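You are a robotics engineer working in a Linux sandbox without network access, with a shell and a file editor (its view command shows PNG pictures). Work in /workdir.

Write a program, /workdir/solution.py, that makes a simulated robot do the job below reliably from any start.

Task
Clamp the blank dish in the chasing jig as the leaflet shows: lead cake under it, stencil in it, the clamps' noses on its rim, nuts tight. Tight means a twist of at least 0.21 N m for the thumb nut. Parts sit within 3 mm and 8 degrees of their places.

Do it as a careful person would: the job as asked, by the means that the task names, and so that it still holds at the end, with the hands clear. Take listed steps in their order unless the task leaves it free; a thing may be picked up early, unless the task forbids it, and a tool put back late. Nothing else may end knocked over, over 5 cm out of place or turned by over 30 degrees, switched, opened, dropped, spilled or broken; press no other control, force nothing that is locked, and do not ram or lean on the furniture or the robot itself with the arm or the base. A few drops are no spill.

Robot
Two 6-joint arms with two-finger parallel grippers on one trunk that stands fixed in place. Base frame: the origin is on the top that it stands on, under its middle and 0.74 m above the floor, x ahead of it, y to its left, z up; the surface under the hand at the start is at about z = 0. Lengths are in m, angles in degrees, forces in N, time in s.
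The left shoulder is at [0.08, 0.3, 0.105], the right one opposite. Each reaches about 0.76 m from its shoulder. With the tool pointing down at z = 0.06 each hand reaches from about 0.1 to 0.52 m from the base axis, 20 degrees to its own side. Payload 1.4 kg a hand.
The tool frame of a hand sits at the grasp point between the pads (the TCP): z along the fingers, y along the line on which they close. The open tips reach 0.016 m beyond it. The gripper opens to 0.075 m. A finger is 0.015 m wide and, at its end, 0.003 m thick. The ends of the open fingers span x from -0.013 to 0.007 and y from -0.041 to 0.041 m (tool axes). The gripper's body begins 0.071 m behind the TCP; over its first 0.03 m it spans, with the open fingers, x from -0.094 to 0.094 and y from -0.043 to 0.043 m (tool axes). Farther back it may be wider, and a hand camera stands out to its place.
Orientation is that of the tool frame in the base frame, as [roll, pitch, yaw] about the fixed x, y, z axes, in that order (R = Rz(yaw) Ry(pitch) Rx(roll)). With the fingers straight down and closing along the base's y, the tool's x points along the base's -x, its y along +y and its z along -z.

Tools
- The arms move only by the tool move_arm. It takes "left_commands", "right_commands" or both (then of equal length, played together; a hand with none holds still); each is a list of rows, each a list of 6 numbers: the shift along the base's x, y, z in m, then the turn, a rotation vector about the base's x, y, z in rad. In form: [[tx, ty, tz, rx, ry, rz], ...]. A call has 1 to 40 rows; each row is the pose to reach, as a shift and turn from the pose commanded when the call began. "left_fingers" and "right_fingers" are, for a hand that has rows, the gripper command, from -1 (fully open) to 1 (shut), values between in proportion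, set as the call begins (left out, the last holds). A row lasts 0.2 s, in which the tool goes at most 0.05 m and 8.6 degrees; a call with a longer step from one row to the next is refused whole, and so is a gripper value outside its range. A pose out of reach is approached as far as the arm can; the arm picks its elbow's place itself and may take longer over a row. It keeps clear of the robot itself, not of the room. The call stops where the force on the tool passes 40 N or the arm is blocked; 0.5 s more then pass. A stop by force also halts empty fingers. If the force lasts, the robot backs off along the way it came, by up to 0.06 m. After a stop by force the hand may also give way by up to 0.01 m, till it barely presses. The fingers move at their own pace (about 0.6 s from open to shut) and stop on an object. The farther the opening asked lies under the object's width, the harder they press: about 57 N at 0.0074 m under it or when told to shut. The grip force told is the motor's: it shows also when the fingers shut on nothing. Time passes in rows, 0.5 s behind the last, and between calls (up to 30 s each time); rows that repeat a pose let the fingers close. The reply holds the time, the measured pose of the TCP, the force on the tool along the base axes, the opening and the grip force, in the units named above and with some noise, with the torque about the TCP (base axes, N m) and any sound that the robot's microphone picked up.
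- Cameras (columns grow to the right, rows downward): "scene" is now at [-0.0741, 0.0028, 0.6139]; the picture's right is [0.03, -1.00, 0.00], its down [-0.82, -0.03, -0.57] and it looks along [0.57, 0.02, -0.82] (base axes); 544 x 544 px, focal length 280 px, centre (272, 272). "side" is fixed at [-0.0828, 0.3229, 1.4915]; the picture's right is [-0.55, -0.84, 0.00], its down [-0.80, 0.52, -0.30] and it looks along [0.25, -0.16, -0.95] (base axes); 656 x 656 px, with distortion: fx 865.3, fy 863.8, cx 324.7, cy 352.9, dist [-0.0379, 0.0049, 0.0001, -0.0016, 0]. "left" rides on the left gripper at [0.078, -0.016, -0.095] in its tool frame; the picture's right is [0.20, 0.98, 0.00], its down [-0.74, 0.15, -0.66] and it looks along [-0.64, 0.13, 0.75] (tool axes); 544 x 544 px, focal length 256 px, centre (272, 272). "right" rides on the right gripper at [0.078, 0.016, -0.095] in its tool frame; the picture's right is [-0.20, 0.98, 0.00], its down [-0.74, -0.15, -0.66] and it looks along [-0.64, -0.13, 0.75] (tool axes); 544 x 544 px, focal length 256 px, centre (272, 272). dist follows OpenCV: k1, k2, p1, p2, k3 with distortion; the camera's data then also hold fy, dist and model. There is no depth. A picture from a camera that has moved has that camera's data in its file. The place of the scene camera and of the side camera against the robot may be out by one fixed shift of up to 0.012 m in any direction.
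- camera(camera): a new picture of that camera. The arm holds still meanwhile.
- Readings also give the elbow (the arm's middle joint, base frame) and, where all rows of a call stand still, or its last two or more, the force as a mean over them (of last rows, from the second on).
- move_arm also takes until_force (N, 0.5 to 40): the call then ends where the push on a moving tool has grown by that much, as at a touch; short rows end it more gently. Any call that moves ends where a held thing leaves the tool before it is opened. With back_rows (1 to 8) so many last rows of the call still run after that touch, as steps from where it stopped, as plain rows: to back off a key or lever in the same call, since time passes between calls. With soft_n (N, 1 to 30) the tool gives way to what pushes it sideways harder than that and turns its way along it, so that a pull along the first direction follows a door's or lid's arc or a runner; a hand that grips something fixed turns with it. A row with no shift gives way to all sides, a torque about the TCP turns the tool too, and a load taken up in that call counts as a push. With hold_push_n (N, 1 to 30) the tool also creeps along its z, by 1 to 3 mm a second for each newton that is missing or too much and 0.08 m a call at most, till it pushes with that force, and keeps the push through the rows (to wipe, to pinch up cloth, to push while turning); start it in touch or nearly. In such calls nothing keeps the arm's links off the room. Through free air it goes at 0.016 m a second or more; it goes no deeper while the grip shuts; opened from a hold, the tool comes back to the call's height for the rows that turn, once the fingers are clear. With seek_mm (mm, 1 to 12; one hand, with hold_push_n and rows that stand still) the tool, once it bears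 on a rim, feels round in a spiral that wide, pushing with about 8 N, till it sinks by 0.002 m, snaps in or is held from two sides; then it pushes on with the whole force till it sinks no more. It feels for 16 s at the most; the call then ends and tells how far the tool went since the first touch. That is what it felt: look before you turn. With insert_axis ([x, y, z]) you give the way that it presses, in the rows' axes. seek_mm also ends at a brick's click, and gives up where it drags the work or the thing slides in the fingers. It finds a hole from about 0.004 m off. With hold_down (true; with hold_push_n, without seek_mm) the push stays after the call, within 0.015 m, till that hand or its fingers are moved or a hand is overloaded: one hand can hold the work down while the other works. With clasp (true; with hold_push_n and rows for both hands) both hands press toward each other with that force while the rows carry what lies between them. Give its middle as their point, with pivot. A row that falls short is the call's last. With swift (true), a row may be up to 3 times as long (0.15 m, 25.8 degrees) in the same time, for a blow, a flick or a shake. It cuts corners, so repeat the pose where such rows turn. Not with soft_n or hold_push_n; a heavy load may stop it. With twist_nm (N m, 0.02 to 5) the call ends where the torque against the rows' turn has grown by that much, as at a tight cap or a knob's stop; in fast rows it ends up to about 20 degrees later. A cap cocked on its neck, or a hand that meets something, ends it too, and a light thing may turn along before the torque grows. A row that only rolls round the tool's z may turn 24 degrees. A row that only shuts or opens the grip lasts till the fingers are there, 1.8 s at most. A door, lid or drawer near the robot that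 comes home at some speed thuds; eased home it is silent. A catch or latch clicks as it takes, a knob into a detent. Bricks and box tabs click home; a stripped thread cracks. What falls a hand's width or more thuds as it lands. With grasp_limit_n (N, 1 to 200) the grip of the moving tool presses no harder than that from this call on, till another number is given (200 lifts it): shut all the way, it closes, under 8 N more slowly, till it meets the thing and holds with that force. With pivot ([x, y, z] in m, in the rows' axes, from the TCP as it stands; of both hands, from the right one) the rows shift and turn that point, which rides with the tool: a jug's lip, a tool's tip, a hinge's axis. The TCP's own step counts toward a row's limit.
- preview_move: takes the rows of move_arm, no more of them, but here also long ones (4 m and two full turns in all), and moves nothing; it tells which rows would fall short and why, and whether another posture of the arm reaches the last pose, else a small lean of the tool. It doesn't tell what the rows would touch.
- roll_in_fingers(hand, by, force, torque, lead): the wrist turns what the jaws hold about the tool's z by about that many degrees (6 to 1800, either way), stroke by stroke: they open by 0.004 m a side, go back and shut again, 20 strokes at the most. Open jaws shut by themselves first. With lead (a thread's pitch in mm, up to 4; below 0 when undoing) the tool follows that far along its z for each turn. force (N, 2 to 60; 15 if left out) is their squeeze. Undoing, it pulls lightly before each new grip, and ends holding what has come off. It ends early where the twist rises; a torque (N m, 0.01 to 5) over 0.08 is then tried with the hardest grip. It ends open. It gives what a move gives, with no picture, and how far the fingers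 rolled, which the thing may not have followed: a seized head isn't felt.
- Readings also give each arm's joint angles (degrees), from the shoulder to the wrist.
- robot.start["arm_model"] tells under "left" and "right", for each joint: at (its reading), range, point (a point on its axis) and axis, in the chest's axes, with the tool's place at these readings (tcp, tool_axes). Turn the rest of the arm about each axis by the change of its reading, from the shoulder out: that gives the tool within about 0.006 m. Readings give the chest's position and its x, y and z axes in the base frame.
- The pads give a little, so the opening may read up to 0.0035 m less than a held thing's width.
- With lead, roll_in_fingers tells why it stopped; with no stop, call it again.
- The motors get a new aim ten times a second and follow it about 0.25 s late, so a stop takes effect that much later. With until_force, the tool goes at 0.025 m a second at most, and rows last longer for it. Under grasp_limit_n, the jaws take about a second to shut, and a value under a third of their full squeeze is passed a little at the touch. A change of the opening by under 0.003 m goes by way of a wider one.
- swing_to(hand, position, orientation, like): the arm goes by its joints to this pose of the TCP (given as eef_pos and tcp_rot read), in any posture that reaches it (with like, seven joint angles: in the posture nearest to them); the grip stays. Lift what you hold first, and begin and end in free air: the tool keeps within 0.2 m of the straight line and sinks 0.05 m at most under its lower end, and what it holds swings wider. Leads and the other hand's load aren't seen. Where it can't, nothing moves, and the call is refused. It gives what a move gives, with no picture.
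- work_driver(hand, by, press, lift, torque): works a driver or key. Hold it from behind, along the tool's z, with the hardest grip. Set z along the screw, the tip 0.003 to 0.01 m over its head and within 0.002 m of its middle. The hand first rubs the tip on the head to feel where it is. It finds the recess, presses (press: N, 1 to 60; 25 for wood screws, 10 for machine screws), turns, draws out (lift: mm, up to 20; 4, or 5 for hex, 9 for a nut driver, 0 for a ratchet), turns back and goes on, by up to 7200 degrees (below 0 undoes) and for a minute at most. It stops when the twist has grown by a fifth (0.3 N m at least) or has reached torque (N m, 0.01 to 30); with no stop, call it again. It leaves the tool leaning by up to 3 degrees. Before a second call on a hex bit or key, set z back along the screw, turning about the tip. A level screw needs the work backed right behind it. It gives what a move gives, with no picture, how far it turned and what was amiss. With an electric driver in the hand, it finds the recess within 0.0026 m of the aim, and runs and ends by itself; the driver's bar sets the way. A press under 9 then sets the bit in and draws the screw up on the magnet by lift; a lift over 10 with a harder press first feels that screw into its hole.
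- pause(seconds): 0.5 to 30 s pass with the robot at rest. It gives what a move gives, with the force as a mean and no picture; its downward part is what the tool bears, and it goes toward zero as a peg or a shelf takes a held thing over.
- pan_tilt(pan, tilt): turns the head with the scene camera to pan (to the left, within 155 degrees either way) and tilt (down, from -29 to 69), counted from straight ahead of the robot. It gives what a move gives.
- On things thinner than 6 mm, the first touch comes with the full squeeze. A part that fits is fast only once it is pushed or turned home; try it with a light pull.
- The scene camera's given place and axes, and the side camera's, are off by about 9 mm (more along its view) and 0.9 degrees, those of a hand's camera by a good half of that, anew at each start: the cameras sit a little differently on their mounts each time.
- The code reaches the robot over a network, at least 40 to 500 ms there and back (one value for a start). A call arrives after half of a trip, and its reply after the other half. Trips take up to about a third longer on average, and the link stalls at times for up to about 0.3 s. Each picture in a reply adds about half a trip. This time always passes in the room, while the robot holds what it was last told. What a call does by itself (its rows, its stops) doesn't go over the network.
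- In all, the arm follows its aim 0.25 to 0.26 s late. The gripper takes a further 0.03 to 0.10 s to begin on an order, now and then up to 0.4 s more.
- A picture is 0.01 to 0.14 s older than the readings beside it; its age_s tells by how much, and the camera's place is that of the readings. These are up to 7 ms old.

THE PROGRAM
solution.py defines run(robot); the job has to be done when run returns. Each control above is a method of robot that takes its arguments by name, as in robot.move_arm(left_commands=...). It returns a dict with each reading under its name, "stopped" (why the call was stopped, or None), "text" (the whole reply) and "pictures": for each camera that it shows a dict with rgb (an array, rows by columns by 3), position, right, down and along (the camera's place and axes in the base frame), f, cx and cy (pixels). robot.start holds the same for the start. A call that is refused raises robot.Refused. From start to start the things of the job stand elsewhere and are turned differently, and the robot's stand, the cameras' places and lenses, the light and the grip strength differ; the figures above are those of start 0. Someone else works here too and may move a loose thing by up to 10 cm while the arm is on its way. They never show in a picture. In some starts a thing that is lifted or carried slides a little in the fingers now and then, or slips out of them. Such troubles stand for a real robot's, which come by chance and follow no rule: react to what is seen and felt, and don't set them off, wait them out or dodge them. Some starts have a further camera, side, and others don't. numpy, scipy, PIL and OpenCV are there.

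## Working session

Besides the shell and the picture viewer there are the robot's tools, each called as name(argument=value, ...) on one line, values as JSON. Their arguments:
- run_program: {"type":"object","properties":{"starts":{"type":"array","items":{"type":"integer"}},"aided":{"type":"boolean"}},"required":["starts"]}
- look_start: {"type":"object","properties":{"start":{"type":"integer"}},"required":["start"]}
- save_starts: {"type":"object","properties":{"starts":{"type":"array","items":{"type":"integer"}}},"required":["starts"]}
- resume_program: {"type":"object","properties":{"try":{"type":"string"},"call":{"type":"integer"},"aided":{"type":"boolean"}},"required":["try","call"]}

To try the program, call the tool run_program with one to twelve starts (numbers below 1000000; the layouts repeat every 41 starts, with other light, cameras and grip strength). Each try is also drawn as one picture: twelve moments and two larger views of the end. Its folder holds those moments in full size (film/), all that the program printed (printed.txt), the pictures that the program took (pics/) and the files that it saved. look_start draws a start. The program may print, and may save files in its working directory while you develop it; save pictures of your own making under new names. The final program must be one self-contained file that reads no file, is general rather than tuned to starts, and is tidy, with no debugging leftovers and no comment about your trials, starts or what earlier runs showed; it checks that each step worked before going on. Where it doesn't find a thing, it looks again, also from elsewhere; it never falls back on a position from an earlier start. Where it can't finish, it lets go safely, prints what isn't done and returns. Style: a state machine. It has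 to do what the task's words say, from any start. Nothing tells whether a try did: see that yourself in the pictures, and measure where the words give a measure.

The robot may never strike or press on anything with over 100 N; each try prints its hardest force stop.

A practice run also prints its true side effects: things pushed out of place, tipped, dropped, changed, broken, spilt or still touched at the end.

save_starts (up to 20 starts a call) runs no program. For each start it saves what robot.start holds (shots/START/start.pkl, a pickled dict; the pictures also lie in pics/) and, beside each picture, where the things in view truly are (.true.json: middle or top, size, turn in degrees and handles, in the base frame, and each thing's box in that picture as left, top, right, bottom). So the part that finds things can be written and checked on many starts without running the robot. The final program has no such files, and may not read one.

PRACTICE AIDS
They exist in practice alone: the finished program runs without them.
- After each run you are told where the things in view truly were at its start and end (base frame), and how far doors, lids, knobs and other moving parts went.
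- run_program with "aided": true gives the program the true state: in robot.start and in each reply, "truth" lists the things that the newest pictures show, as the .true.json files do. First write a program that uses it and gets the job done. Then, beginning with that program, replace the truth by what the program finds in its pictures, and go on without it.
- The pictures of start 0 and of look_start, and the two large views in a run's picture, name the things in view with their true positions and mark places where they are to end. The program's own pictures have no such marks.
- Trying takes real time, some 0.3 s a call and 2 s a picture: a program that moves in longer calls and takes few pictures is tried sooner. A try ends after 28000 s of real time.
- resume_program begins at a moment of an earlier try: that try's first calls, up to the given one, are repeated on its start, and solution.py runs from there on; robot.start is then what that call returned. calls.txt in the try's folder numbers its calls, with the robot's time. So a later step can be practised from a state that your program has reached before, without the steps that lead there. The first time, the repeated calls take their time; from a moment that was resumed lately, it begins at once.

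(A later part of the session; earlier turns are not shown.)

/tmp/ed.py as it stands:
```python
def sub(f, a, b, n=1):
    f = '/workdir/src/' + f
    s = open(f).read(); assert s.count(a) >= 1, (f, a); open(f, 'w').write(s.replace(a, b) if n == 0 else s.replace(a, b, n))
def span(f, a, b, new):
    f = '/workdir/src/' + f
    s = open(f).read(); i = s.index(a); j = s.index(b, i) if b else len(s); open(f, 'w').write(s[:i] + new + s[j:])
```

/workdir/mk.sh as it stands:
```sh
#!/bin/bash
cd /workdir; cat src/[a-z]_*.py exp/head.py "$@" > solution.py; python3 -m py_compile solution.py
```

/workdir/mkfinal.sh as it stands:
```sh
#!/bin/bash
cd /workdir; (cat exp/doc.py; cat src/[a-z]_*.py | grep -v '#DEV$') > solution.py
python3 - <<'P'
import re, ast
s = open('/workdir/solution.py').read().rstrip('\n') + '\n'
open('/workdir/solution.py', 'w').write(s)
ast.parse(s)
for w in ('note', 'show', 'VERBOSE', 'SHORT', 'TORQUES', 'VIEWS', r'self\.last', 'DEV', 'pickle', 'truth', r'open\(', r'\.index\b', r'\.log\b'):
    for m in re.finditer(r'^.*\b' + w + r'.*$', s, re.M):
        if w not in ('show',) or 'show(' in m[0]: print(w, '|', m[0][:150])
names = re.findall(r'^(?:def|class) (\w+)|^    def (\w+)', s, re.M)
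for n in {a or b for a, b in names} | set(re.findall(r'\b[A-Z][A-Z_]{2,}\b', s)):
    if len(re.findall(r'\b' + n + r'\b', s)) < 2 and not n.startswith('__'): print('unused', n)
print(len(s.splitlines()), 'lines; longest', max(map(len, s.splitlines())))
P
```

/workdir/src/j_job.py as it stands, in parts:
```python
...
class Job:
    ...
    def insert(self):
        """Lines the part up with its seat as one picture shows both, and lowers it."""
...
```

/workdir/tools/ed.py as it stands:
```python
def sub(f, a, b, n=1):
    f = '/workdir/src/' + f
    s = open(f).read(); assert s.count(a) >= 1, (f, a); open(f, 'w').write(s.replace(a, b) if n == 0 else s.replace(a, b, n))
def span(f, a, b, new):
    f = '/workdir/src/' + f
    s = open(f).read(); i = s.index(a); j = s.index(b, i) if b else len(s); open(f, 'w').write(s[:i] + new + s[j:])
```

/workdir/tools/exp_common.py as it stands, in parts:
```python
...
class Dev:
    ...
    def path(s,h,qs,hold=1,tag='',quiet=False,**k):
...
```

```bash
cd /workdir && cat src/j_job.py | head -330
```

```text
# ---------------------------------------------------------------- the job

WEIGHTS = {'cake': 3.8, 'dish': 2.9, 'stencil': 0.7, 'clamp': 0.7, 'nut': 0.7}
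# How far above its seat a part has to be in line with it, and how far from its seat it may end.
ENTRIES = {'cake': 4 * MM, 'dish': -1 * MM, 'stencil': -1 * MM, 'clamp': 30 * MM, 'nut': 10 * MM}
LEEWAYS = {'cake': 2.3 * MM, 'dish': 2.1 * MM, 'stencil': 2.1 * MM, 'clamp': 3.0 * MM, 'nut': 3.0 * MM}
# Where to feel for a stud that was missed: along the line of sight, and across it.
FEELS = np.array([(0, 0), (0, 0), (0, 0), (-1.3, 0), (1.3, 0), (0, 1.3), (0, -1.3)]) * MM
NUT_TIGHT_HEIGHT, NUT_GRIP_HEIGHT = 68.5 * MM, 75 * MM
TIGHT_TWIST, DRAG_FORCE = 0.45, 7.0
MOST_TROUBLES, MOST_SECONDS = 45, 5400


class Job:
    """The state machine. Each state is a method that returns the next one."""

    def __init__(self, robot):
        self.link = Link(robot)
        self.arms = [Arm(self.link, name) for name in SIDES]
        self.world = World(self.arms)
        self.gaze, self.scene_error = np.array(robot.start['head pan, tilt']) * DEG, np.eye(4)
        self.arm = self.part = self.hold = self.target = self.step = self.looks = self.first_sight = None
        self.plan, self.hold_quality = NO_PLAN, None
        self.calibrated, self.troubles = False, 0

    def run(self):
        state = self.find_fixtures
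        while state:
            try:
                note(self, state.__name__)  #DEV
                state = state()
            except (Trouble, np.linalg.LinAlgError) as trouble:
                print(f'{state.__name__}: {trouble}')
                self.troubles += 1
                state = self.finish if self.troubles > MOST_TROUBLES + 5 else self.recover
        self.report()

    @property
    def exhausted(self):
        return self.troubles > MOST_TROUBLES or self.link.readings['t'] > MOST_SECONDS

    # ------------------------------------------------------------ states

    def find_fixtures(self):
        """Finds the jig and the leaflet with the head's camera, moving the arms aside if they hide them."""
        world = self.world
        for postures, pan in (((), 0), (((0, TUCKED), (120, TUCKED), (120, AT_EASE)), 0), ((), 25), ((), -25),
                              (((120, TUCKED), (50, TUCKED)), 0)):
            for (swing, posture), arm in itertools.product(postures, self.arms):
                world.parking[arm] = np.r_[swing * SIDES[arm.name] * DEG, posture]
                self.park(arm)
            view = self.link.scene(self.gaze[0] + pan * DEG, self.gaze[1])
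            world.jig = world.leaflet = None
            view = view.without([outline_of(block) for block in world.fixtures() + world.limbs()])
            jig = find_jig(view)
            leaflet = find_leaflet(view, level(jig.pose)) if jig.quality > 0.55 else NO_FIT
            note(self, 'fixtures', show(jig.pose), jig.quality, show(leaflet.pose), leaflet.quality, jig.count, leaflet.count)  #DEV
            if leaflet.quality > 0.85 and leaflet.count > 55:
                world.jig, world.leaflet = (flat(*fit.pose[:2, 3], yaw_of(fit.pose)) for fit in (jig, leaflet))
                self.first_sight = view.pose, level(jig.pose)
                return self.calibrate
        raise Trouble('the jig or the leaflet is not to be seen')

    def calibrate(self):
        """Looks at the jig from several postures of each arm to learn where the hands truly are."""
        world = self.world
        calibration = Calibration(self.arms, world.jig)
        self.stand_aside(AT_EASE, 120)
        for arm in sorted(self.arms, key=lambda a: np.linalg.norm(base_of(a.name) - world.jig[:3, 3])):
            options = viewpoints(self.space(arm), world.jig[:3, 3] + 20 * MM * UP, 0.22, 0.40)
            used, good = [], 0
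            while good < 4 and len(used) < 8 and len(options):
                if used:
                    scores = np.linalg.norm((options[:, None] - used) * [2, 1.5, 1, 1.3, 1.5, 0.6], axis=2).min(1)
                else:
                    scores = -posture_cost(options)
                distances = np.linalg.norm(arm.pose_at(options)[:, :3, 3] - world.jig[:3, 3], axis=1)
                used.append(options[np.argmax(scores - 3 * distances)])
                self.travel(arm, used[-1])
                view = arm.look()
                fit = view.hunt(JIG, calibration.jig, 30 if good else 56,
                                np.repeat((8 * MM, 2 * DEG) if good else (15 * MM, 4 * DEG), 3), 0.7)
                note(self, 'view', view.index, np.round(used[-1] / DEG), show(fit.pose), round(fit.quality, 2), fit.count)  #DEV
                if fit.quality > 0.52 and fit.count > 120:
                    calibration.add(arm, view, fit)
                    good += 1
            note(self, arm.name, arm.errors[:6] / DEG, arm.errors[6:] / MM, show(inv(MOUNTS[arm.name]) @ arm.mount), arm.mount_quality)  #DEV
            if good < 2:
                raise Trouble(f'the {arm.name} camera does not find the jig')
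        note(self, 'jig', show(calibration.jig), [show(inv(calibration.jig) @ a.pose_at(q) @ a.mount @ s) for a, q, s, w in calibration.sightings])  #DEV
        world.jig, world.leaflet = calibration.jig, calibration.jig @ inv(world.jig) @ world.leaflet
        eye, seen = self.first_sight
        self.scene_error, self.calibrated = inv(eye) @ world.jig @ inv(seen) @ eye, True
        return self.survey

    def survey(self):
        """Finds the parts with the head's camera, with the arms in two postures so that they hide nothing."""
        world = self.world
        world.parts = [part for part in world.parts if part.seat is not None or resting(part.pose)[2, 3] > 0]
        for posture, swing in ((TUCKED, 75), (AT_EASE, 120)):
            self.stand_aside(posture, swing)
            for pan in (-40, 40):
                world.take_in(self.scene(pan * DEG, 60 * DEG))
        note(self, inventory(self))  #DEV
        return self.choose

    def choose(self):
        """Takes the leaflet's next open step and the part that suits it best."""
        world = self.world
        self.step = next((index for index in range(len(SEATS)) if not world.seated(index)), None)
        if self.exhausted:
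            return self.finish
        if self.step is None:
            self.part = min(world.parts, key=lambda part: part.tightenings if part.kind == 'nut' and part.seat else 9)
            return self.tighten if self.part.tightenings < 2 else self.finish
        parts = world.loose(SEATS[self.step].kind)
        misplaced = [part for part in parts if apart(part.pose, world.jig @ self.goal()) < 30 * MM]
        self.plan = NO_PLAN
        for part in misplaced or sorted(parts, key=lambda part: len(part.failures) - 3 * min(part.quality, 0.8)):
            self.part, self.plan = part, self.plan_for(part)
            if self.plan.arm:
                return self.approach
        return self.search

    def search(self):
        """Takes one more look around for the part that is wanted."""
        self.looks = self.looks or self.ways_to_look()
        look = next(self.looks, None)
        if look is None:
            print(f'No {SEATS[self.step].kind} was found that can be picked up.')
            return self.finish
        look()
        note(self, inventory(self))  #DEV
        return self.choose

    def approach(self):
        """Hovers over the part and plans anew from what the hand's camera shows there."""
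        world, part = self.world, self.part
        for attempt in range(5):
            plan, before = self.plan, resting(part.pose)
            arm = self.arm = plan.arm
            note(self, 'plan', part.kind, arm.name, show(plan.tool), round(plan.cost, 1), plan.grip.width, plan.spot is not None and show(plan.spot))  #DEV
            self.travel(arm, arm.need(backed(plan.tool, HOVER)), FULL_OPENING)
            if not world.relocate(arm.look(), arm, part, 35 * MM):
                note(self, 'not located')  #DEV
                return self.choose
            note(self, 'locate', show(part.pose), off_truth(self, part.kind, part.pose), part.tipped, world.last)  #DEV
            if attempt > 1 and close_to(before, resting(part.pose), 3 * MM, 4 * DEG):
                self.plan = plan._replace(tool=resting(part.pose) @ inv(before) @ plan.tool)
            else:
                self.plan = self.plan_for(part)
            if self.plan.arm is None:
                return self.choose
            if self.plan.arm is arm and close_to(plan.tool, self.plan.tool, 15 * MM, 20 * DEG):
                return self.grasp if self.plan.grip.width else self.topple if part.tipped else self.drag
        self.doubt(f'no grip of the {part.kind} holds up to a close look')

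    def drag(self):
        """Presses the shut fingertips on a part that is out of their grip's reach, and draws it nearer."""
        arm, part, tool = self.arm, self.part, self.plan.tool
        shift = (self.plan.spot - resting(part.pose))[:3, 3]
        force = DRAG_FORCE * (1 - 0.18 * ramp(apart(tool, frame(base_of(arm.name))), 0.55, 0.66))
        arm.glide(backed(tool, 10 * MM), opening=0.0)
        arm.settle(raised(tool, 6 * MM), PAD, 2 * MM, 3 * MM, 4)
        arm.glide(tool, 4 * MM, free=False)
        try:
            for pull, way in ((0, 0 * shift), (0.5, shift)):
                arm.load = (force * (UP - pull * unit(shift)), TIP * UP)
                arm.glide(shifted(raised(tool, -4 * MM), way), 6 * MM, free=False)
                note(self, 'pressed', np.round((arm.pose - shifted(tool, way))[:3, 3] / MM, 1), show(inv(tool) @ arm.pose), self.link.readings[arm.name + '_contact_force'])  #DEV
        finally:
            arm.load = None
        arm.glide(raised(arm.pose, 15 * MM), 6 * MM, free=False)
        return self.withdraw

    def topple(self):
        """Pushes over a part that has fallen on its side."""
        arm, tool = self.arm, self.plan.tool
        arm.glide(backed(tool, 30 * MM), opening=0.0)
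        arm.settle(backed(tool, 22 * MM), PAD, 1.5 * MM, rounds=6)
        arm.glide(tool, 6 * MM, free=False)
        way = unit((self.plan.spot - resting(self.part.pose))[:3, 3])
        note(self, 'topple', np.round((arm.pose - tool)[:3, 3] / MM, 1), way)  #DEV
        arm.glide(shifted(tool, topple_stroke(way)), 3 * MM, free=False)
        return self.withdraw

    def withdraw(self):
        """Lifts the hand after a drag or a push, and looks how far the part has gone."""
        arm, part = self.arm, self.part
        shift = (self.plan.spot - resting(part.pose))[:3, 3]
        arm.glide(backed(shifted(self.plan.tool, shift), HOVER))
        arm.set_fingers(FULL_OPENING)
        part.pose = shifted(part.pose, shift / 2)
        part.failures.append(self.plan)
        self.world.relocate(arm.look(), arm, part, np.linalg.norm(shift) / 2 + 20 * MM)
        return self.choose

    def grasp(self):
        arm, part, grip = self.arm, self.part, self.plan.grip
        turn = inv(resting(part.pose)) @ self.plan.tool
        near = HEIGHTS[part.kind] + 7 * MM - apply(grip.tool, (0, 0, TIP))[2]
        arm.glide(backed(part.pose @ turn, near), opening=grip.opening)
        there = self.world.locate(arm.look(), part, 8 * MM)
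        if not there or part.tipped or not close_to(part.pose @ turn, self.plan.tool, 20 * MM, 30 * DEG):
            self.doubt(f'the {part.kind} is not where it was')
        note(self, 'locate', show(part.pose), off_truth(self, part.kind, part.pose))  #DEV
        part.origin, tool = part.pose, part.pose @ turn
        arm.settle(backed(tool, near), PAD, 1.2 * MM)
        arm.glide(tool, 6 * MM, free=False)
        arm.settle(tool, PAD, 2 * MM, 1.8 * MM, 6, free=False)
        offset = untwist(inv(arm.pose) @ tool)
        arm.set_fingers(0)
        note(self, 'shut', np.round(offset * UNITS, 1), arm.width)  #DEV
        if abs(arm.width - grip.width) > 3.5 * MM:
            self.doubt(f'the fingers did not close on the {part.kind}')
        self.hold, self.hold_quality = twist(offset * [1, 0, 1, 0, 1, 0]) @ inv(grip.tool), None
        arm.load = (-WEIGHTS[part.kind] * UP, apply(self.hold, (0, 0, 8 * MM)))
        arm.glide(backed(tool, HOVER), 10 * MM, free=False)
        self.measure_hold(arm.look())
        return self.carry

    def carry(self):
        """Takes the part over its seat, or over a free spot if it has to be gripped anew."""
        world, arm, part, grip = self.world, self.arm, self.part, self.plan.grip
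        poses = alike(part.kind, world.jig @ self.goal() if self.plan.spot is None else self.plan.spot)
        low, high = arm.joints_for(poses @ inv(self.hold)), arm.joints_for(backed(poses @ inv(self.hold), HOVER))
        costs = holding_costs(arm, [grip], poses, world.blocks(part, arm))[0] + np.minimum(posture_cost(low), 12)
        costs[~(usable(low, 1.5 * DEG) & usable(high, 0.5 * DEG))] = np.inf
        askew = not close_to(frame(PAD), self.hold @ grip.tool @ frame(PAD), 9 * MM, 15 * DEG)
        self.target = poses[costs.argmin()]
        if not np.isfinite(costs.min()) or (askew and self.plan.spot is None):
            note(self, 'cannot go on', costs.min(), askew)  #DEV
            self.target = nearest_spot(world, arm, part, grip)
            self.plan = self.plan._replace(spot=self.target)
            part.failures.append(self.plan)
        self.travel(arm, arm.need(backed(self.target @ inv(self.hold), HOVER)))
        return self.insert if self.plan.spot is None else self.put_down

    def put_down(self):
        arm, part = self.arm, self.part
        self.measure_hold(arm.look())
        part.relays += 1
        tool = self.target @ inv(self.hold)
        arm.glide(backed(tool, 8 * MM), 10 * MM)
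        arm.glide(raised(tool, -3 * MM), 4 * MM, free=False)
        self.release(tool)
        self.world.relocate(arm.look(), arm, part, 15 * MM)
        return self.choose

    def insert(self):
        """Lines the part up with its seat as one picture shows both, and lowers it."""
        arm, part, kind, jig = self.arm, self.part, self.part.kind, self.world.jig
        seat, entry = inv(jig) @ self.target, ENTRIES[kind]
        for attempt in range(6):
            view = arm.look()
            jig = self.measure_jig(view, jig)
            self.measure_hold(view, jig)
            sight = unit((part.pose - view.pose)[:3, 3] * [1, 1, 0])
            tool = shifted(jig @ seat @ inv(self.hold), FEELS[part.misses % len(FEELS)] @ [sight, np.cross(UP, sight)])
            poised = arm.pose_at(arm.dipped(arm.need(raised(tool, entry)), min(-5 * MM, entry - 7 * MM)))
            miss = apply(poised, self.hold[:3, 3]) - part.pose[:3, 3]
            note(self, 'miss', np.round(miss / MM, 1))  #DEV
            within = (0.8 if kind == 'nut' or attempt < 3 else 1.3) * MM
            if attempt == 5 or (np.linalg.norm(miss[:2]) < within and abs(miss[2]) < 4 * MM):
                break
            if miss[2] < -10 * MM:
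                arm.glide(raised(poised, 3 * MM), 8 * MM)
            arm.settle(poised, self.hold[:3, 3], 0.5 * MM if attempt else 1.5 * MM)
        if np.linalg.norm(miss[:2]) > 3 * MM:
            raise Trouble(f'the {kind} does not come to stand over its seat')

        def height():
            return (inv(jig @ seat) @ arm.pose @ self.hold)[2, 3]

        arm.follow([arm.dipped(arm.joints, height() - max(entry - 8 * MM, -3 * MM))], False, stride=3 * MM)
        note(self, 'dipped', show(inv(jig @ seat) @ arm.pose @ self.hold))  #DEV
        if kind in ('clamp', 'nut'):
            arm.glide(raised(tool, max(entry - 16 * MM, -4 * MM)), 4 * MM, free=False)
            note(self, 'lower', show(inv(jig @ seat) @ arm.pose @ self.hold))  #DEV
            if height() > entry - 4.5 * MM:
                note(self, 'MISSED', part.misses)  #DEV
                part.misses += 1
                arm.glide(raised(poised, 3 * MM), 6 * MM, free=False)
                if part.misses % len(FEELS):
                    return self.insert
                raise Trouble(f'the {kind} does not go onto the stud')
        if kind == 'clamp':
            arm.glide(raised(tool, -4 * MM), 4 * MM, free=False)
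            note(self, 'down', show(inv(jig @ seat) @ arm.pose @ self.hold))  #DEV
            for turn in (3, 6):
                if height() > 2 * MM:
                    arm.follow([arm.need(jig @ seat @ flat(0, 0, side * turn * DEG, -5 * MM) @ inv(self.hold))
                                for side in (1, -1, 0)], False, turn=2 * DEG)
        note(self, 'home', show(inv(jig @ seat) @ arm.pose @ self.hold))  #DEV
        self.release(tool)
        part.pose = self.target
        return self.inspect

    def inspect(self):
        """Checks that the part sits in its place, if need be from a second side."""
        world, arm, part, seat = self.world, self.arm, self.part, self.goal()
        leeway = LEEWAYS[part.kind] + min(len(part.failures), 3) * 0.2 * MM
        place = apply(world.jig, seat[:3, 3])
        for attempt in range(2):
            if attempt or steepness(arm.pose @ arm.mount, place) < 0.6:
                self.face(arm, place, 0.15, 0.22)
            view = arm.look()
            offset, quality = self.measure_seat(view, part, seat, (2.5 * MM, 0.7 * MM, 0.8 * DEG, 4 * DEG))
            askew = part.kind == 'clamp' and abs(yaw_of(offset)) > 6 * DEG
            centred = all(apart(seat @ offset, middle) < leeway for middle in self.places())
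            if quality > 0.5 and centred and abs(offset[2, 3]) < 3 * MM and not askew:
                part.pose, part.seat, self.looks = world.jig @ seat @ flat(*offset[:2, 3]), self.step, None
                return self.choose
        offset, quality = self.measure_seat(view, part, seat, (8 * MM, 4 * MM, 4 * DEG, 12 * DEG))
        part.pose = level(world.jig @ seat @ offset)
        if quality < SURE:
            self.lose(part)
        raise Trouble(f'the {part.kind} does not sit in its place')

    def tighten(self):
        """Screws a nut down stroke by stroke until it resists."""
        world, nut = self.world, self.part
        stud = STUDS[nut.seat % 3]
        arm, grip, turns = plan_stroke(world, nut, apply(world.jig @ stud, NUT_GRIP_HEIGHT * UP))
        self.arm, self.plan = arm, Plan(0, arm, grip, None, None)
        note(self, arm.name, len(turns), show(grip.tool))  #DEV

        def tools(jig, headings, height=0.0):
            return frame(apply(jig @ stud, (NUT_GRIP_HEIGHT + height) * UP), rz(headings)) @ grip.tool
```

```bash
cd /workdir && cat src/j_job.py | tail -n +331; cat exp/head.py exp/doc.py
```

```text
        self.travel(arm, arm.need(tools(world.jig, turns[0], 28 * MM)), FULL_OPENING)
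        jig = self.measure_jig(arm.look(), world.jig)
        arm.set_fingers(grip.opening)
        arm.settle(tools(jig, turns[0], 22 * MM), PAD, 1.5 * MM)
        arm.glide(tools(jig, turns[0]), 6 * MM)
        for _ in range(int(10 * 2 * np.pi / (turns[0] - turns[-1]))):
            arm.settle(tools(jig, turns[0]), PAD, 1.5 * MM, rounds=4)
            arm.set_fingers(0)
            if abs(arm.width - grip.width) > 3.5 * MM:
                raise Trouble('the fingers did not close on the nut')
            tight = self.turn_nut(arm, nut, [arm.need(tool) for tool in tools(jig, turns, -1.5 * MM)])
            arm.follow([arm.joints], False, rest=1)
            arm.set_fingers(grip.opening)
            if tight or SHORT:  #DEV
                break  #DEV
            if tight:
                break
            arm.follow([arm.need(tool) for tool in tools(jig, turns[::-1])], False)
        else:
            raise Trouble('the nut turns without getting tight')
        arm.glide(raised(arm.pose, 25 * MM), free=False)
        arm.set_fingers(FULL_OPENING)
        seat = raised(stud, NUT_TIGHT_HEIGHT)
        nut.pose = world.jig @ seat
        offset, quality = self.measure_seat(arm.look(), nut, seat, (1 * MM, 4 * MM, 1 * DEG, 0))
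        if SHORT: nut.tightenings = 2; return self.choose  #DEV
        if quality > 0.5 and offset[2, 3] > 3.5 * MM:
            raise Trouble('the nut resists before it is down')
        nut.tightenings += 1
        return self.choose

    def recover(self):
        """Gets the hand clear after a trouble and finds where to go on."""
        arm, part = self.arm, self.part
        slipped = self.hold is not None and arm.width < self.plan.grip.width - 3.5 * MM
        if slipped:
            print(f'The {part.kind} has slipped out.')
            self.looks = self.ways_to_look(arm.pose[:3, 3] * [1, 1, 0])
            part.pose, self.hold, arm.load = part.origin, None, None
        if part is not None:
            part.failures.append(self.plan)
            self.world.upset |= {part.kind} & TIPPED.keys()
        if arm is not None:
            if self.hold is None and self.plan.arm is arm:
                arm.follow([arm.joints], False, opening=max(self.plan.grip.opening, arm.width), rest=4)
            self.rise(arm)
        if self.hold is not None:
            if len(part.failures) % 3 == 0 or self.exhausted:
                self.plan = self.plan._replace(spot=nearest_spot(self.world, arm, part, self.plan.grip))
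            return self.carry
        if self.exhausted:
            return self.finish
        return self.retrieve if slipped else self.choose if self.calibrated else self.find_fixtures

    def retrieve(self):
        """Looks for a part that has slipped out, first where it was picked up."""
        self.face(self.arm, self.part.pose[:3, 3], 0.15, 0.22)
        self.world.relocate(self.arm.look(), self.arm, self.part, 45 * MM)
        note(self, 'retrieved', self.part in self.world.parts, self.part.tipped, show(self.part.pose), self.world.last)  #DEV
        return self.choose

    def finish(self):
        """Sets down what a hand may still hold, and parks the arms."""
        arm = self.arm
        if self.hold is not None:
            with contextlib.suppress(Trouble):
                arm.glide(raised(arm.pose, -(arm.pose @ self.hold)[2, 3]), 5 * MM, free=False, until_force=15)
            with contextlib.suppress(Trouble):
                self.release(arm.pose)
        for arm in self.arms:
            with contextlib.suppress(Trouble):
                self.park(arm)

    def report(self):
        parts = [self.world.seated(index) for index in range(len(SEATS))]
        missing = [f'a {seat.kind} is not in its place' for seat, part in zip(SEATS, parts) if part is None]
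        missing += ['a nut is not tight' for part in parts if part and part.kind == 'nut' and not part.tightenings]
        print('Not done: ' + '; '.join(missing) + '.' if missing else 'The dish is clamped in the jig.')

    # ------------------------------------------------------------ moving

    def space(self, arm, opening=FULL_OPENING):
        if self.hold is None or arm is not self.arm:
            return Space(arm, self.world.blocks(mover=arm), opening)
        points = SHAPES[self.part.kind].rows[:, :3]
        points = apply(self.hold, points[::len(points) // 70 + 1])
        return Space(arm, self.world.blocks(self.part, arm), arm.width, np.c_[points, np.zeros(len(points))])

    def travel(self, arm, q, opening=None):
        for other in self.arms:
            if other is not arm:
                self.park(other)
        arm.recover_aim()
        arm.follow(self.space(arm).route(q), opening=opening, stride=35 * MM if self.hold is None else 22 * MM)

    def stand_aside(self, posture, swing):
        """Parks both arms as near to that posture and swing as the room allows."""
        for arm in self.arms:
            self.park(arm)
        for arm in self.arms:
            options = np.array([np.r_[(swing + extra) * SIDES[arm.name] * DEG, joints]
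                                for joints in (posture, TUCKED) for extra in (0, 15, -15, -30, -50, -70)])
            self.world.parking[arm] = options[np.argmax(np.minimum(self.space(arm).room(options), 30 * MM))]
            self.park(arm)

    def park(self, arm):
        if np.abs(arm.joints - self.world.parking[arm]).max() > 4 * DEG:
            arm.recover_aim()
            arm.follow(self.space(arm).route(self.world.parking[arm]))

    def face(self, arm, place, near, far):
        """Turns the hand's camera on a place."""
        options = viewpoints(self.space(arm), place, near, far)
        costs = posture_cost(options) + np.abs(options - arm.joints).sum(1) \
            - 8 * steepness(arm.pose_at(options) @ arm.mount, place)
        if len(options):
            self.travel(arm, options[costs.argmin()], FULL_OPENING)

    def rise(self, arm):
        """Lifts the hand straight off what it is near to."""
        for height in (45 * MM, 25 * MM, 10 * MM):
            if arm.pose[2, 3] < 0.13 and usable(arm.joints_for(backed(arm.pose, height)), DEG):
                with contextlib.suppress(Trouble):
                    arm.glide(backed(arm.pose, height), 8 * MM, free=False)
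                break

    def release(self, tool):
        arm = self.arm
        self.part.pose = level(arm.pose @ self.hold)
        if self.plan.spot is not None:
            self.part.pose[2, 3] = 0.0
        arm.load = None
        arm.follow([arm.joints], False, rest=1)
        self.hold = None
        arm.set_fingers(self.plan.grip.opening)
        arm.glide(backed(tool, 25 * MM), 8 * MM, free=False)
        arm.glide(backed(tool, HOVER), opening=FULL_OPENING)

    def turn_nut(self, arm, nut, path):
        """Turns along the path, in steps that shorten as the nut nears its seat; tells whether it got tight."""
        twist_now, path = 0.0, path[1:]
        while path and twist_now < TIGHT_TWIST:
            near = nut.turned > 1700 * DEG
            count = 1 if twist_now > 0.15 else 2 if nut.tightenings else 3 if near else len(path)
            steps, path = path[:count], path[count:]
            arm.follow(steps, False)
            nut.turned += len(steps) * STROKE_STEP
            reading = self.link.readings[arm.name + '_torque'][2]
            if not near:
                nut.idle.append(reading)
            twist_now = reading - np.clip(np.median(nut.idle), 0.05, 0.3)
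            TORQUES.append((round(nut.turned / DEG), reading, round(arm.width / MM, 1)))  #DEV
        note(self, 'stroke', *TORQUES); TORQUES.clear()  #DEV
        return twist_now >= TIGHT_TWIST

    # ------------------------------------------------------------ looking and planning

    def places(self):
        """Where in the jig the open step's part belongs; dish and stencil also in the middle of what they lie on."""
        kind, seat = SEATS[self.step]
        if kind in ('dish', 'stencil'):
            return [seat, shifted(seat, (inv(self.world.jig) @ self.world.seated(self.step - 1).pose)[:3, 3] * [1, 1, 0])]
        return [seat]

    def goal(self):
        return np.mean(self.places(), axis=0)

    def plan_for(self, part):
        if part.tipped:
            return plan_topple(self.world, part) if len(part.failures) < 12 else NO_PLAN
        plan = plan_move(self.world, part, self.world.jig @ self.goal())
        if plan.cost > 35 and len(part.failures) < 8:
            plan = min(plan, plan_drag(self.world, part), key=lambda option: option.cost)
        return plan

    def doubt(self, why):
        """Gives up on a grip; a part that time and again is not where it seems to be is looked for anew."""
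        self.part.doubts += 1
        if self.part.doubts > 2:
            self.lose(self.part)
        raise Trouble(why)

    def lose(self, part):
        self.world.forget(part)
        self.looks = self.ways_to_look(part.pose[:3, 3] * [1, 1, 0])

    def ways_to_look(self, lost_at=None):
        """Looks over the bench, then for a part that lies on something, and then all once more."""
        def with_hand(place, near=0.22, sifting=False):
            arm = self.arm = min(self.arms, key=lambda a: np.linalg.norm(base_of(a.name) - place))
            self.face(arm, place, near, near + 0.12)
            view = arm.look()
            world.take_in(view, arm)
            if sifting and world.lacks(kind):
                world.sift(view, arm, kind)
                note(self, 'sift', view.index, world.last)  #DEV

        world, kind = self.world, SEATS[self.step].kind
        side = -1 if kind in ('clamp', 'nut') else 1
        for again in (False, True):
            if lost_at is not None:
                yield partial(with_hand, lost_at, sifting=again)
            yield self.survey
            for y, x in itertools.product((0.2, 0.42, 0.0, -0.2, -0.42), (-0.22, -0.02, 0.18)):
                yield partial(with_hand, apply(world.jig, (x, side * y, 0)), sifting=again)
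            between_posts = [apply(world.jig, -stud[:3, 3]) for stud in STUDS]
            for place in between_posts + [part.pose[:3, 3] for part in world.loose('dish') + world.loose('stencil')]:
                yield partial(with_hand, place, 0.17, True)

    def scene(self, pan, tilt):
        """A picture of the head's camera, with its pose put right by where it shows the jig."""
        world, view = self.world, self.link.scene(pan, tilt)
        told, view.pose = view.pose, view.pose @ self.scene_error
        fit = world.screened(view.without([outline_of(block) for block in MAST + world.limbs()]), None).search(
            JIG, [world.jig], 12, np.repeat((8 * MM, 0.4 * DEG), 3))
        note(self, 'scene', view.index, show(inv(world.jig) @ fit.pose), round(fit.quality, 2), fit.count, round(fit.share, 2))  #DEV
        if fit.quality > 0.5 and fit.share > 0.6:
            view.pose = world.jig @ inv(fit.pose) @ view.pose
            self.scene_error = inv(told) @ view.pose
        return view

    def measure_hold(self, view, jig=None):
        """Finds how the part lies between the fingers; once known, it changes only on good evidence."""
        kind, pad = self.part.kind, frame(PAD)
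        if abs(self.arm.width - self.plan.grip.width) > 3.5 * MM:
            raise Trouble(f'the {kind} is not held as it was')
        view = self.world.screened(view, self.part, jig)
        loose = 2.5 * DEG if kind == 'dish' else 0.7 * DEG
        shape, prior = SHAPES[kind].moved(inv(pad) @ self.hold), view.tool @ pad
        spread = np.array([3 * MM, 0.8 * MM, 3 * MM, loose, 4 * DEG, loose])
        fit = NO_FIT if self.hold_quality is None else view.fit(shape, prior, spread / 4, (2, 2, 2))
        for span, scale, least in ((12, 1.0, 0.85 * (self.hold_quality or 1)), (30, 2.5, SURE)):
            if fit.quality < least:
                found = view.hunt(shape, prior, span, scale * spread, 0.65)
                fit = found if found.quality > fit.quality + 0.1 * scale else fit
        change = inv(prior) @ fit.pose
        note(self, 'hold', view.index, show(change), round(fit.quality, 2), fit.count, off_truth(self, kind, fit.pose @ inv(pad) @ self.hold))  #DEV
        if fit.quality > SURE:
            self.hold, self.hold_quality = pad @ change @ inv(pad) @ self.hold, fit.quality
        self.part.pose = view.tool @ self.hold

    def measure_jig(self, view, jig):
        fit = self.world.screened(view, None).hunt(JIG, jig, 8, np.repeat((3 * MM, 0.6 * DEG), 3), 0.55)
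        note(self, 'jig', view.index, show(inv(self.world.jig) @ fit.pose), round(fit.quality, 2), fit.count)  #DEV
        return fit.pose if fit.quality > 0.35 else jig

    def measure_seat(self, view, part, seat, spread):
        """How a part stands to its seat, and how sure that is; spread is sideways, in height, in tilt and in turn."""
        jig = self.measure_jig(view, self.world.jig)
        view, shape = self.world.screened(view, part, jig), SHAPES[part.kind]
        fit = view.hunt(shape, jig @ seat, view.span(jig @ seat, 2 * max(spread[:2])),
                        np.array(spread_of(part.kind, *spread)), 0.6)
        pose = max(fit.pose @ TURNS[::12] if part.kind == 'clamp' else [fit.pose], key=partial(view.agreement, shape))
        note(self, 'seated', show(inv(jig @ seat) @ pose), round(fit.quality, 2), fit.count, truth_of(self, part.kind, part.pose))  #DEV
        return inv(jig @ seat) @ pose, fit.quality


def run(robot):
    job = Job(robot)
    try:  #DEV
        job.run()  #DEV
    finally:  #DEV
        dump(job)  #DEV
    return  #DEV
    job.run()


import pickle
VERBOSE = 0
SHORT = False
MOST_SECONDS = 1500 if SHORT else 2700
VIEWS, TORQUES, STATES = [], [], []
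UNITS = np.r_[[1e3] * 3, [1 / DEG] * 3]
NAMES = {'lead cake': 'cake', 'blank dish': 'dish', 'scale stencil': 'stencil', 'strap clamp': 'clamp', 'thumb nut': 'nut'}
np.set_printoptions(precision=2, suppress=True, linewidth=200)
LOG = []
def wrap(a, period=2 * np.pi): return (a + period / 2) % period - period / 2
def show(T): return '%s %s' % (np.round(T[:3, 3] * 1e3, 1), np.round(Rotation.from_matrix(T[:3, :3]).as_euler('xyz', degrees=True), 1))
def note(job, *what):
    LOG.append('%d t%.0f ' % (len(job.link.log) - 1, job.link.readings['t']) + ' '.join(map(str, what)))
    if len(what) == 1 and isinstance(what[0], str):
        w = job.world
        STATES.append(dict(n=len(job.link.log) - 1, state=what[0], jig=w.jig, leaflet=w.leaflet, step=job.step, parts=[dict(p.__dict__, failures=len(p.failures)) for p in w.parts], hold=job.hold, arm=job.arm and job.arm.name, parking={a.name: q for a, q in w.parking.items()}, arms={a.name: {k: copy.copy(v) for k, v in a.__dict__.items() if k != 'link'} for a in job.arms}, scene_error=job.scene_error))
def off_truth(job, kind, pose):
    t = [t for t in job.link.log[-1][2].get('truth', []) if NAMES.get(t['name']) == kind]
    if not t: return ''
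    c = apply(pose, (-0.45 * MM * (kind == 'clamp'), 0, HEIGHTS[kind] / 2))
    t = min(t, key=lambda t: np.linalg.norm(t['centre'] - c))
    return 'off %s yaw %.0f tilt %s' % (np.round((c - t['centre']) * 1e3, 1), wrap(yaw_of(pose) - (t['yaw'] + 180) * DEG) / DEG * (kind == 'clamp'), t['tilt'])
_print = print
def print(*a):
    LOG.append('>> ' + ' '.join(map(str, a))); _print(*a)
def dump(job):
    open('notes.txt', 'w').write('\n'.join(LOG) + '\n')
    pickle.dump(dict(log=job.link.log, views=VIEWS, states=STATES), open('log.pkl', 'wb'))
def truth_of(job, kind, pose):
    t = [t for t in job.link.log[-1][2].get('truth', []) if NAMES.get(t['name']) == kind]
    if not t: return ''
    t = min(t, key=lambda t: np.linalg.norm(t['centre'] - pose[:3, 3]))
    return 'true %s tilt %s' % (np.round(apply(inv(job.world.jig), np.array(t['centre'])) * 1e3, 1), t['tilt'])
def inventory(job):
    return ' '.join('%s(%.0f,%.0f q%.2f)' % (p.kind[:2], *p.pose[:2, 3] / MM, p.quality) for p in sorted(job.world.parts, key=lambda p: p.kind) if p.seat is None)
"""Clamps the blank dish in the chasing jig: cake, dish, stencil, three clamps, three thumb nuts.

The class Job at the end is the state machine. Before it come the geometry, the arms, the shapes
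of the things and how they are found in pictures, the obstacles, and the planning of grips.
"""
```

```bash
cd /workdir && cat src/g_find.py
```

```text
# ---------------------------------------------------------------- finding things

GRID = 2.5 * MM
GRID_X, GRID_Y = np.arange(-0.35, 0.9, GRID), np.arange(-0.95, 0.95, GRID)
CELLS = np.stack(np.broadcast_arrays(GRID_X[:, None], GRID_Y, 0.0), -1)
RADII = {'cake': 28 * MM, 'dish': 70 * MM, 'stencil': 60 * MM, 'clamp': 26 * MM, 'nut': 14 * MM}
HEIGHTS = {'cake': 14 * MM, 'dish': 31 * MM, 'stencil': 36 * MM, 'clamp': 12 * MM, 'nut': 15 * MM}
# A part's patch of colour: its radius, the gap to the bench around it, its height, and the least quality of a fit.
LOOKS = {'dish': (70 * MM, 15 * MM, 22 * MM, 0.6), 'stencil': (60 * MM, 10 * MM, 3 * MM, 0.75),
         'cake': (28 * MM, 5 * MM, 10 * MM, 0.82), 'nut': (14 * MM, 6 * MM, 10 * MM, 0.78),
         'clamp': (17 * MM, 13 * MM, 11 * MM, 0.62)}
Tones = namedtuple('Tones', 'blue red light known')
Sighting = namedtuple('Sighting', 'score fit lie')
SURE = 0.42


def overhead(view, height, within=True):
    """The picture laid on a level plane, as tones against those of the table around."""
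    pixels = view.project(CELLS + height * UP)
    known = view.clear(pixels) & within
    red, green, blue = np.moveaxis(np.log(np.maximum(view.sample(pixels), 0) + 4), 2, 0)
    tones = []
    for tone in (blue - (red + green) / 2, red - green, (red + green + blue) / 3):
        tone = np.where(known, tone - np.median(tone[known] if known.any() else tone), 0)
        coarse = np.clip(tone[::4, ::4] * 100 + 128, 0, 255).astype(np.uint8)
        usual = cv2.resize(cv2.medianBlur(coarse, 41), tone.shape[::-1]) / 100 - 1.28
        tones.append(tone - usual)
    return Tones(*tones, known)


def ramp(value, low, high):
    return np.clip((value - low) / (high - low), 0, 1)


def disc_sum(image, radius):
    disc = cv2.getStructuringElement(cv2.MORPH_ELLIPSE, (2 * round(radius / GRID) + 1,) * 2).astype(np.float32)
    return cv2.filter2D(image.astype(np.float32), -1, disc, borderType=cv2.BORDER_CONSTANT), disc.sum()


def patches(like, known, radius, gap, least, rim=12 * MM, most=8):
    """Places where a disc of that radius has the wanted colour and its surroundings have not."""
    (inner, area), (seen, _) = disc_sum(like * known, radius), disc_sum(known, radius)
    sums = [disc_sum(image, radius + gap + rim)[0] - disc_sum(image, radius + gap)[0] for image in (like * known, known)]
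    score = inner / np.maximum(seen, 0.6 * area) - sums[0] / np.maximum(sums[1], 1)
    peaks = (score == ndimage.maximum_filter(score, round(2 * (radius + gap) / GRID))) & (score > least) & (sums[1] > 10)
    return [(GRID_X[i], GRID_Y[j]) for i, j in sorted(zip(*np.nonzero(peaks)), key=lambda p: -score[p])[:most]]


def find_jig(view):
    """The jig is a dark bluish disc."""
    tones = overhead(view, PLATE_TOP)
    like = ramp(tones.blue, 0.1, 0.24) * ramp(-tones.light, 0.1, 0.35)
    spread = (20 * MM, 20 * MM, 4 * MM, 0.5 * DEG, 0.5 * DEG, 6 * DEG)
    return best_of(view.search(JIG, [flat(*place, turn * DEG) for turn in range(-80, 40, 6)], 12, spread, 1, 6)
                   for place in patches(like, tones.known, PLATE_RADIUS, 0, 0.15, most=3))


def find_leaflet(view, jig):
    """The leaflet stands behind the jig and faces it."""
    poses = [jig @ flat(x, y, turn * DEG) for x in (0.23, 0.29, 0.35) for y in (-0.12, -0.04, 0.04, 0.12)
             for turn in range(-24, 25, 4)]
    return view.search(LEAFLET, poses, 18, (50 * MM, 50 * MM, 5 * MM, 0.7 * DEG, 0.7 * DEG, 6 * DEG), 1, 12)


def steepness(camera, place):
    """The sine of the angle at which a camera looks down on a place."""
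    return unit(camera[..., :3, 3] - place)[..., 2]


def spread_of(kind, side, height, tilt, turn):
    return side, side, height, tilt, tilt, turn if kind == 'clamp' else 1e-4


def on_bench(jig, points):
    x, y, _ = np.moveaxis(apply(inv(jig), points), -1, 0)
    return (np.abs(x) < 0.40) & (y > -0.71) & (y < 0.54)


def likeness(kind, tones):
    """How well each cell has the colour of that kind of part."""
    blue, red, light, known = tones
    if kind in ('dish', 'nut'):
        return ramp(-blue, 0.2, 0.45) * (red < 0.42)
    if kind == 'stencil':
        return ramp(red, 0.25, 0.5)
    if kind == 'cake':
        return ramp(blue, 0.08, 0.18) * (light > -0.5)
    return np.maximum(ramp(blue, 0.03, 0.1), ramp(np.abs(light), 0.12, 0.3) * (blue > -0.1)) * (light > -0.6)


def judged(view, shape, fit, lie='level'):
    """A fit with how clearly the picture shows it, and with how the part lies: level, tipped or leaning."""
    score = 0.3 * fit.quality + 0.7 * view.agreement(shape, fit.pose) if fit.share > 0.4 else 0.0
    return Sighting(score - 0.06 * (lie == 'leaning'), fit, lie)


def clearest(sightings):
    return max(sightings, key=lambda sighting: sighting.score, default=Sighting(0.0, NO_FIT, 'level'))


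def find_level(view, kind, pose, reach, rise):
    """The sightings of a part that lies level near the pose; of a clamp, one for each way round."""
    shape, spread = SHAPES[kind], spread_of(kind, reach, rise, 0.7 * DEG, 15 * DEG)
    heights = (0, -1.5 * rise, 1.5 * rise) if RADII[kind] > 50 * MM else (0,)

    def around(middle, turns, distance):
        poses = [raised(flat(*middle[:2, 3], yaw_of(middle) + turn * DEG), pose[2, 3] + height)
                 for turn in turns for height in heights]
        return view.search(shape, poses, view.span(middle, distance), spread, keep=8)

    fits = [around(pose, range(0, 360, 10) if kind == 'clamp' else [0], reach)]
    if kind == 'clamp' and fits[0].count:
        fits += [around(fits[0].pose, range(end - 8, end + 9, 4), 14 * MM) for end in (0, 180)]
    found = [judged(view, shape, fit) for fit in fits]
    if kind == 'nut' and fits[0].quality < 0.55 and steepness(view.pose, pose[:3, 3]) > 0.95:
        found.append(judged(view, NUT_TOP, view.search(NUT_TOP, [pose], view.span(pose, reach), spread)))
    return found


def find_tipped(view, kind, place, reach, floor=0.0):
    """The sighting of a part that lies on its side, if there is a clear one."""
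    if kind not in TIPPED:
        return []
    poses = [flat(*place, turn * DEG, floor) for turn in range(0, 360 if kind == 'clamp' else 180, 10)]
    spread = (reach, reach, 1 * MM, 0.7 * DEG, 0.7 * DEG, 15 * DEG)
    fit = view.search(TIPPED[kind], poses, view.span(poses[0], reach), spread, keep=8)
    sighting = judged(view, TIPPED[kind], fit, 'tipped')
    return [sighting] if sighting.score > (0.58 if kind == 'clamp' else 0.66) else []


def floors_near(blocks, place, reach):
    """The heights of the bench and of the blocks' tops around a place."""
    heights = np.arange(0, 70) * MM
    spots = np.r_[place, 0] + rz(np.arange(0, 360, 20) * DEG)[:, None, :, 0] * np.linspace(0, reach, 5)[:, None]
    floors = ((gaps(blocks, spots[..., None, :] + heights[:, None] * UP) < 0.5 * MM) * heights).max(-1)
    floors, counts = np.unique(floors, return_counts=True)
    return floors[counts > 3]


def borne(blocks, shape, pose):
    """Whether a part at that pose lies flat on the bench or touches a block, without sinking into either."""
    points = apply(pose, shape.rows[:, :3])
    gap, lies_flat = gaps(blocks, points).min(), pose[2, 3] < 4 * MM and pose[2, 2] > 0.995
    return min(gap, points[:, 2].min()) > -4 * MM and (gap < 4 * MM or lies_flat)


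def stray_colour(view, kind, jig, floor):
    """How well each cell has the colour of a part at that floor, and not that of the jig or the stencil."""
    tones = overhead(view, floor + LOOKS[kind][2])
    cool = tones.blue - tones.red
    plate = cool[tones.known & (np.abs(np.linalg.norm(CELLS - jig[:3, 3], axis=2) - 0.8 * PLATE_RADIUS) < 15 * MM)]
    other = (cool > np.median(plate) - 0.13 if len(plate) else False) | (tones.red > 0.42) & (kind != 'stencil')
    return likeness(kind, tones) * ~other * tones.known, tones.known


def find_fallen(view, kind, jig, blocks, place, reach):
    """The sightings of a part that may lie on one of the blocks or lean against it."""
    floors, found = floors_near(blocks, place, reach + RADII[kind]), []
    turns = rz(np.arange(0, 360, 10 if kind == 'clamp' else 45) * DEG)
    tilts = np.array([frame(RADII[kind] * abs(np.sin(a)) * UP, ry(a)) for a in np.array([-27, -11, 11, 27]) * DEG])
    for floor in floors:
        pose = flat(*place, 0, floor)
        found += find_level(view, kind, pose, reach, 1 * MM) + find_tipped(view, kind, place, reach, floor)
        if floor < floors.max():
            fit = view.search(SHAPES[kind], np.vstack(pose @ frame(axes=turns)[:, None] @ tilts), view.span(pose, reach),
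                              spread_of(kind, reach, 3 * MM, 6 * DEG, 15 * DEG), keep=12)
            found.append(judged(view, SHAPES[kind], fit, 'leaning'))
    return [Sighting(score, fit, lie) for score, fit, lie in found
            if score > 0.5 and borne(blocks, (TIPPED if lie == 'tipped' else SHAPES)[kind], fit.pose)
            and stray_colour(view, kind, jig, fit.pose[2, 3])[0][covered(kind, fit.pose)].mean() > 0.35]


def covered(kind, pose):
    return np.linalg.norm(CELLS[..., :2] - pose[:2, 3], axis=2) < 0.8 * LOOKS[kind][0]


def find_parts(view, jig, upset):
    """The parts that a picture shows on the bench, as pairs of kind and fit; upset kinds may be tipped."""
    eye, found = view.pose[:3, 3], []
    within = on_bench(jig, CELLS) & (np.linalg.norm((CELLS - eye)[..., :2], axis=2) < 2.4 * eye[2])
    for kind, (radius, gap, height, least) in LOOKS.items():
        tones = overhead(view, height, within)
        like = likeness(kind, tones)
        places = patches(like, tones.known, radius, gap, 0.2)
        if kind == 'clamp':
            places = patches(-tones.light, tones.known & (tones.blue > -0.2), 3 * MM, 3 * MM, 0.15, 3 * MM, 5) + places
        for place in places:
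            if not view.clear(view.project(np.array([*place, height]))):
                continue
            turns = range(0, 360, 15) if kind == 'clamp' else [0]
            span = view.span(flat(*place), 6 * MM + 0.25 * radius)
            fit = view.search(SHAPES[kind], [flat(*place, turn * DEG) for turn in turns], span,
                              spread_of(kind, 15 * MM, 1 * MM, 0.5 * DEG, 15 * DEG))
            if kind in upset:
                fit = best_of([fit] + [sighting.fit for sighting in find_tipped(view, kind, place, 15 * MM)])
            eased = least * (1 - 0.25 * ramp(view.span(fit.pose, radius), 22, 42))
            if fit.quality > eased and fit.share > 0.3 and (like * tones.known)[covered(kind, fit.pose)].mean() > 0.25:
                found.append((kind, fit))
                view = view.without([outline_of(block) for block in part_blocks(kind, fit.pose)])
    return found
```

```bash
cd /workdir && cp -r src old/src_ctx10a && python3 - <<'P'
import sys
sys.path.insert(0,'tools')
from ed import *
sub('src/g_find.py', "score - 0.06 * (lie == 'leaning')", "score - 0.12 * (lie == 'leaning')")
P
grep -n "leaning')" src/g_find.py; ./mkfinal.sh; ./mk.sh
```

```text
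94:    return Sighting(score - 0.06 * (lie == 'leaning'), fit, lie)
167:            found.append(judged(view, SHAPES[kind], fit, 'leaning'))
\.log\b |     red, green, blue = np.moveaxis(np.log(np.maximum(view.sample(pixels), 0) + 4), 2, 0)
unused INTER_CUBIC
unused BORDER_CONSTANT
unused BORDER_REPLICATE
unused TCP
2130 lines; longest 127
Traceback (most recent call last):
  File "<stdin>", line 4, in <module>
  File "/workdir/tools/ed.py", line 3, in sub
    s = open(f).read(); assert s.count(a) >= 1, (f, a); open(f, 'w').write(s.replace(a, b) if n == 0 else s.replace(a, b, n))
        ~~~~^^^
FileNotFoundError: [Errno 2] No such file or directory: '/workdir/src/src/g_find.py'
```

```bash
cd /workdir && cat tools/ed.py; python3 - <<'P'
import sys
sys.path.insert(0,'tools')
from ed import *
sub('g_find.py', "score - 0.06 * (lie == 'leaning')", "score - 0.12 * (lie == 'leaning')")
P
grep -n "leaning')" src/g_find.py; ./mk.sh
```

```text
def sub(f, a, b, n=1):
    f = '/workdir/src/' + f
    s = open(f).read(); assert s.count(a) >= 1, (f, a); open(f, 'w').write(s.replace(a, b) if n == 0 else s.replace(a, b, n))
def span(f, a, b, new):
    f = '/workdir/src/' + f
    s = open(f).read(); i = s.index(a); j = s.index(b, i) if b else len(s); open(f, 'w').write(s[:i] + new + s[j:])
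94:    return Sighting(score - 0.12 * (lie == 'leaning'), fit, lie)
167:            found.append(judged(view, SHAPES[kind], fit, 'leaning'))
```

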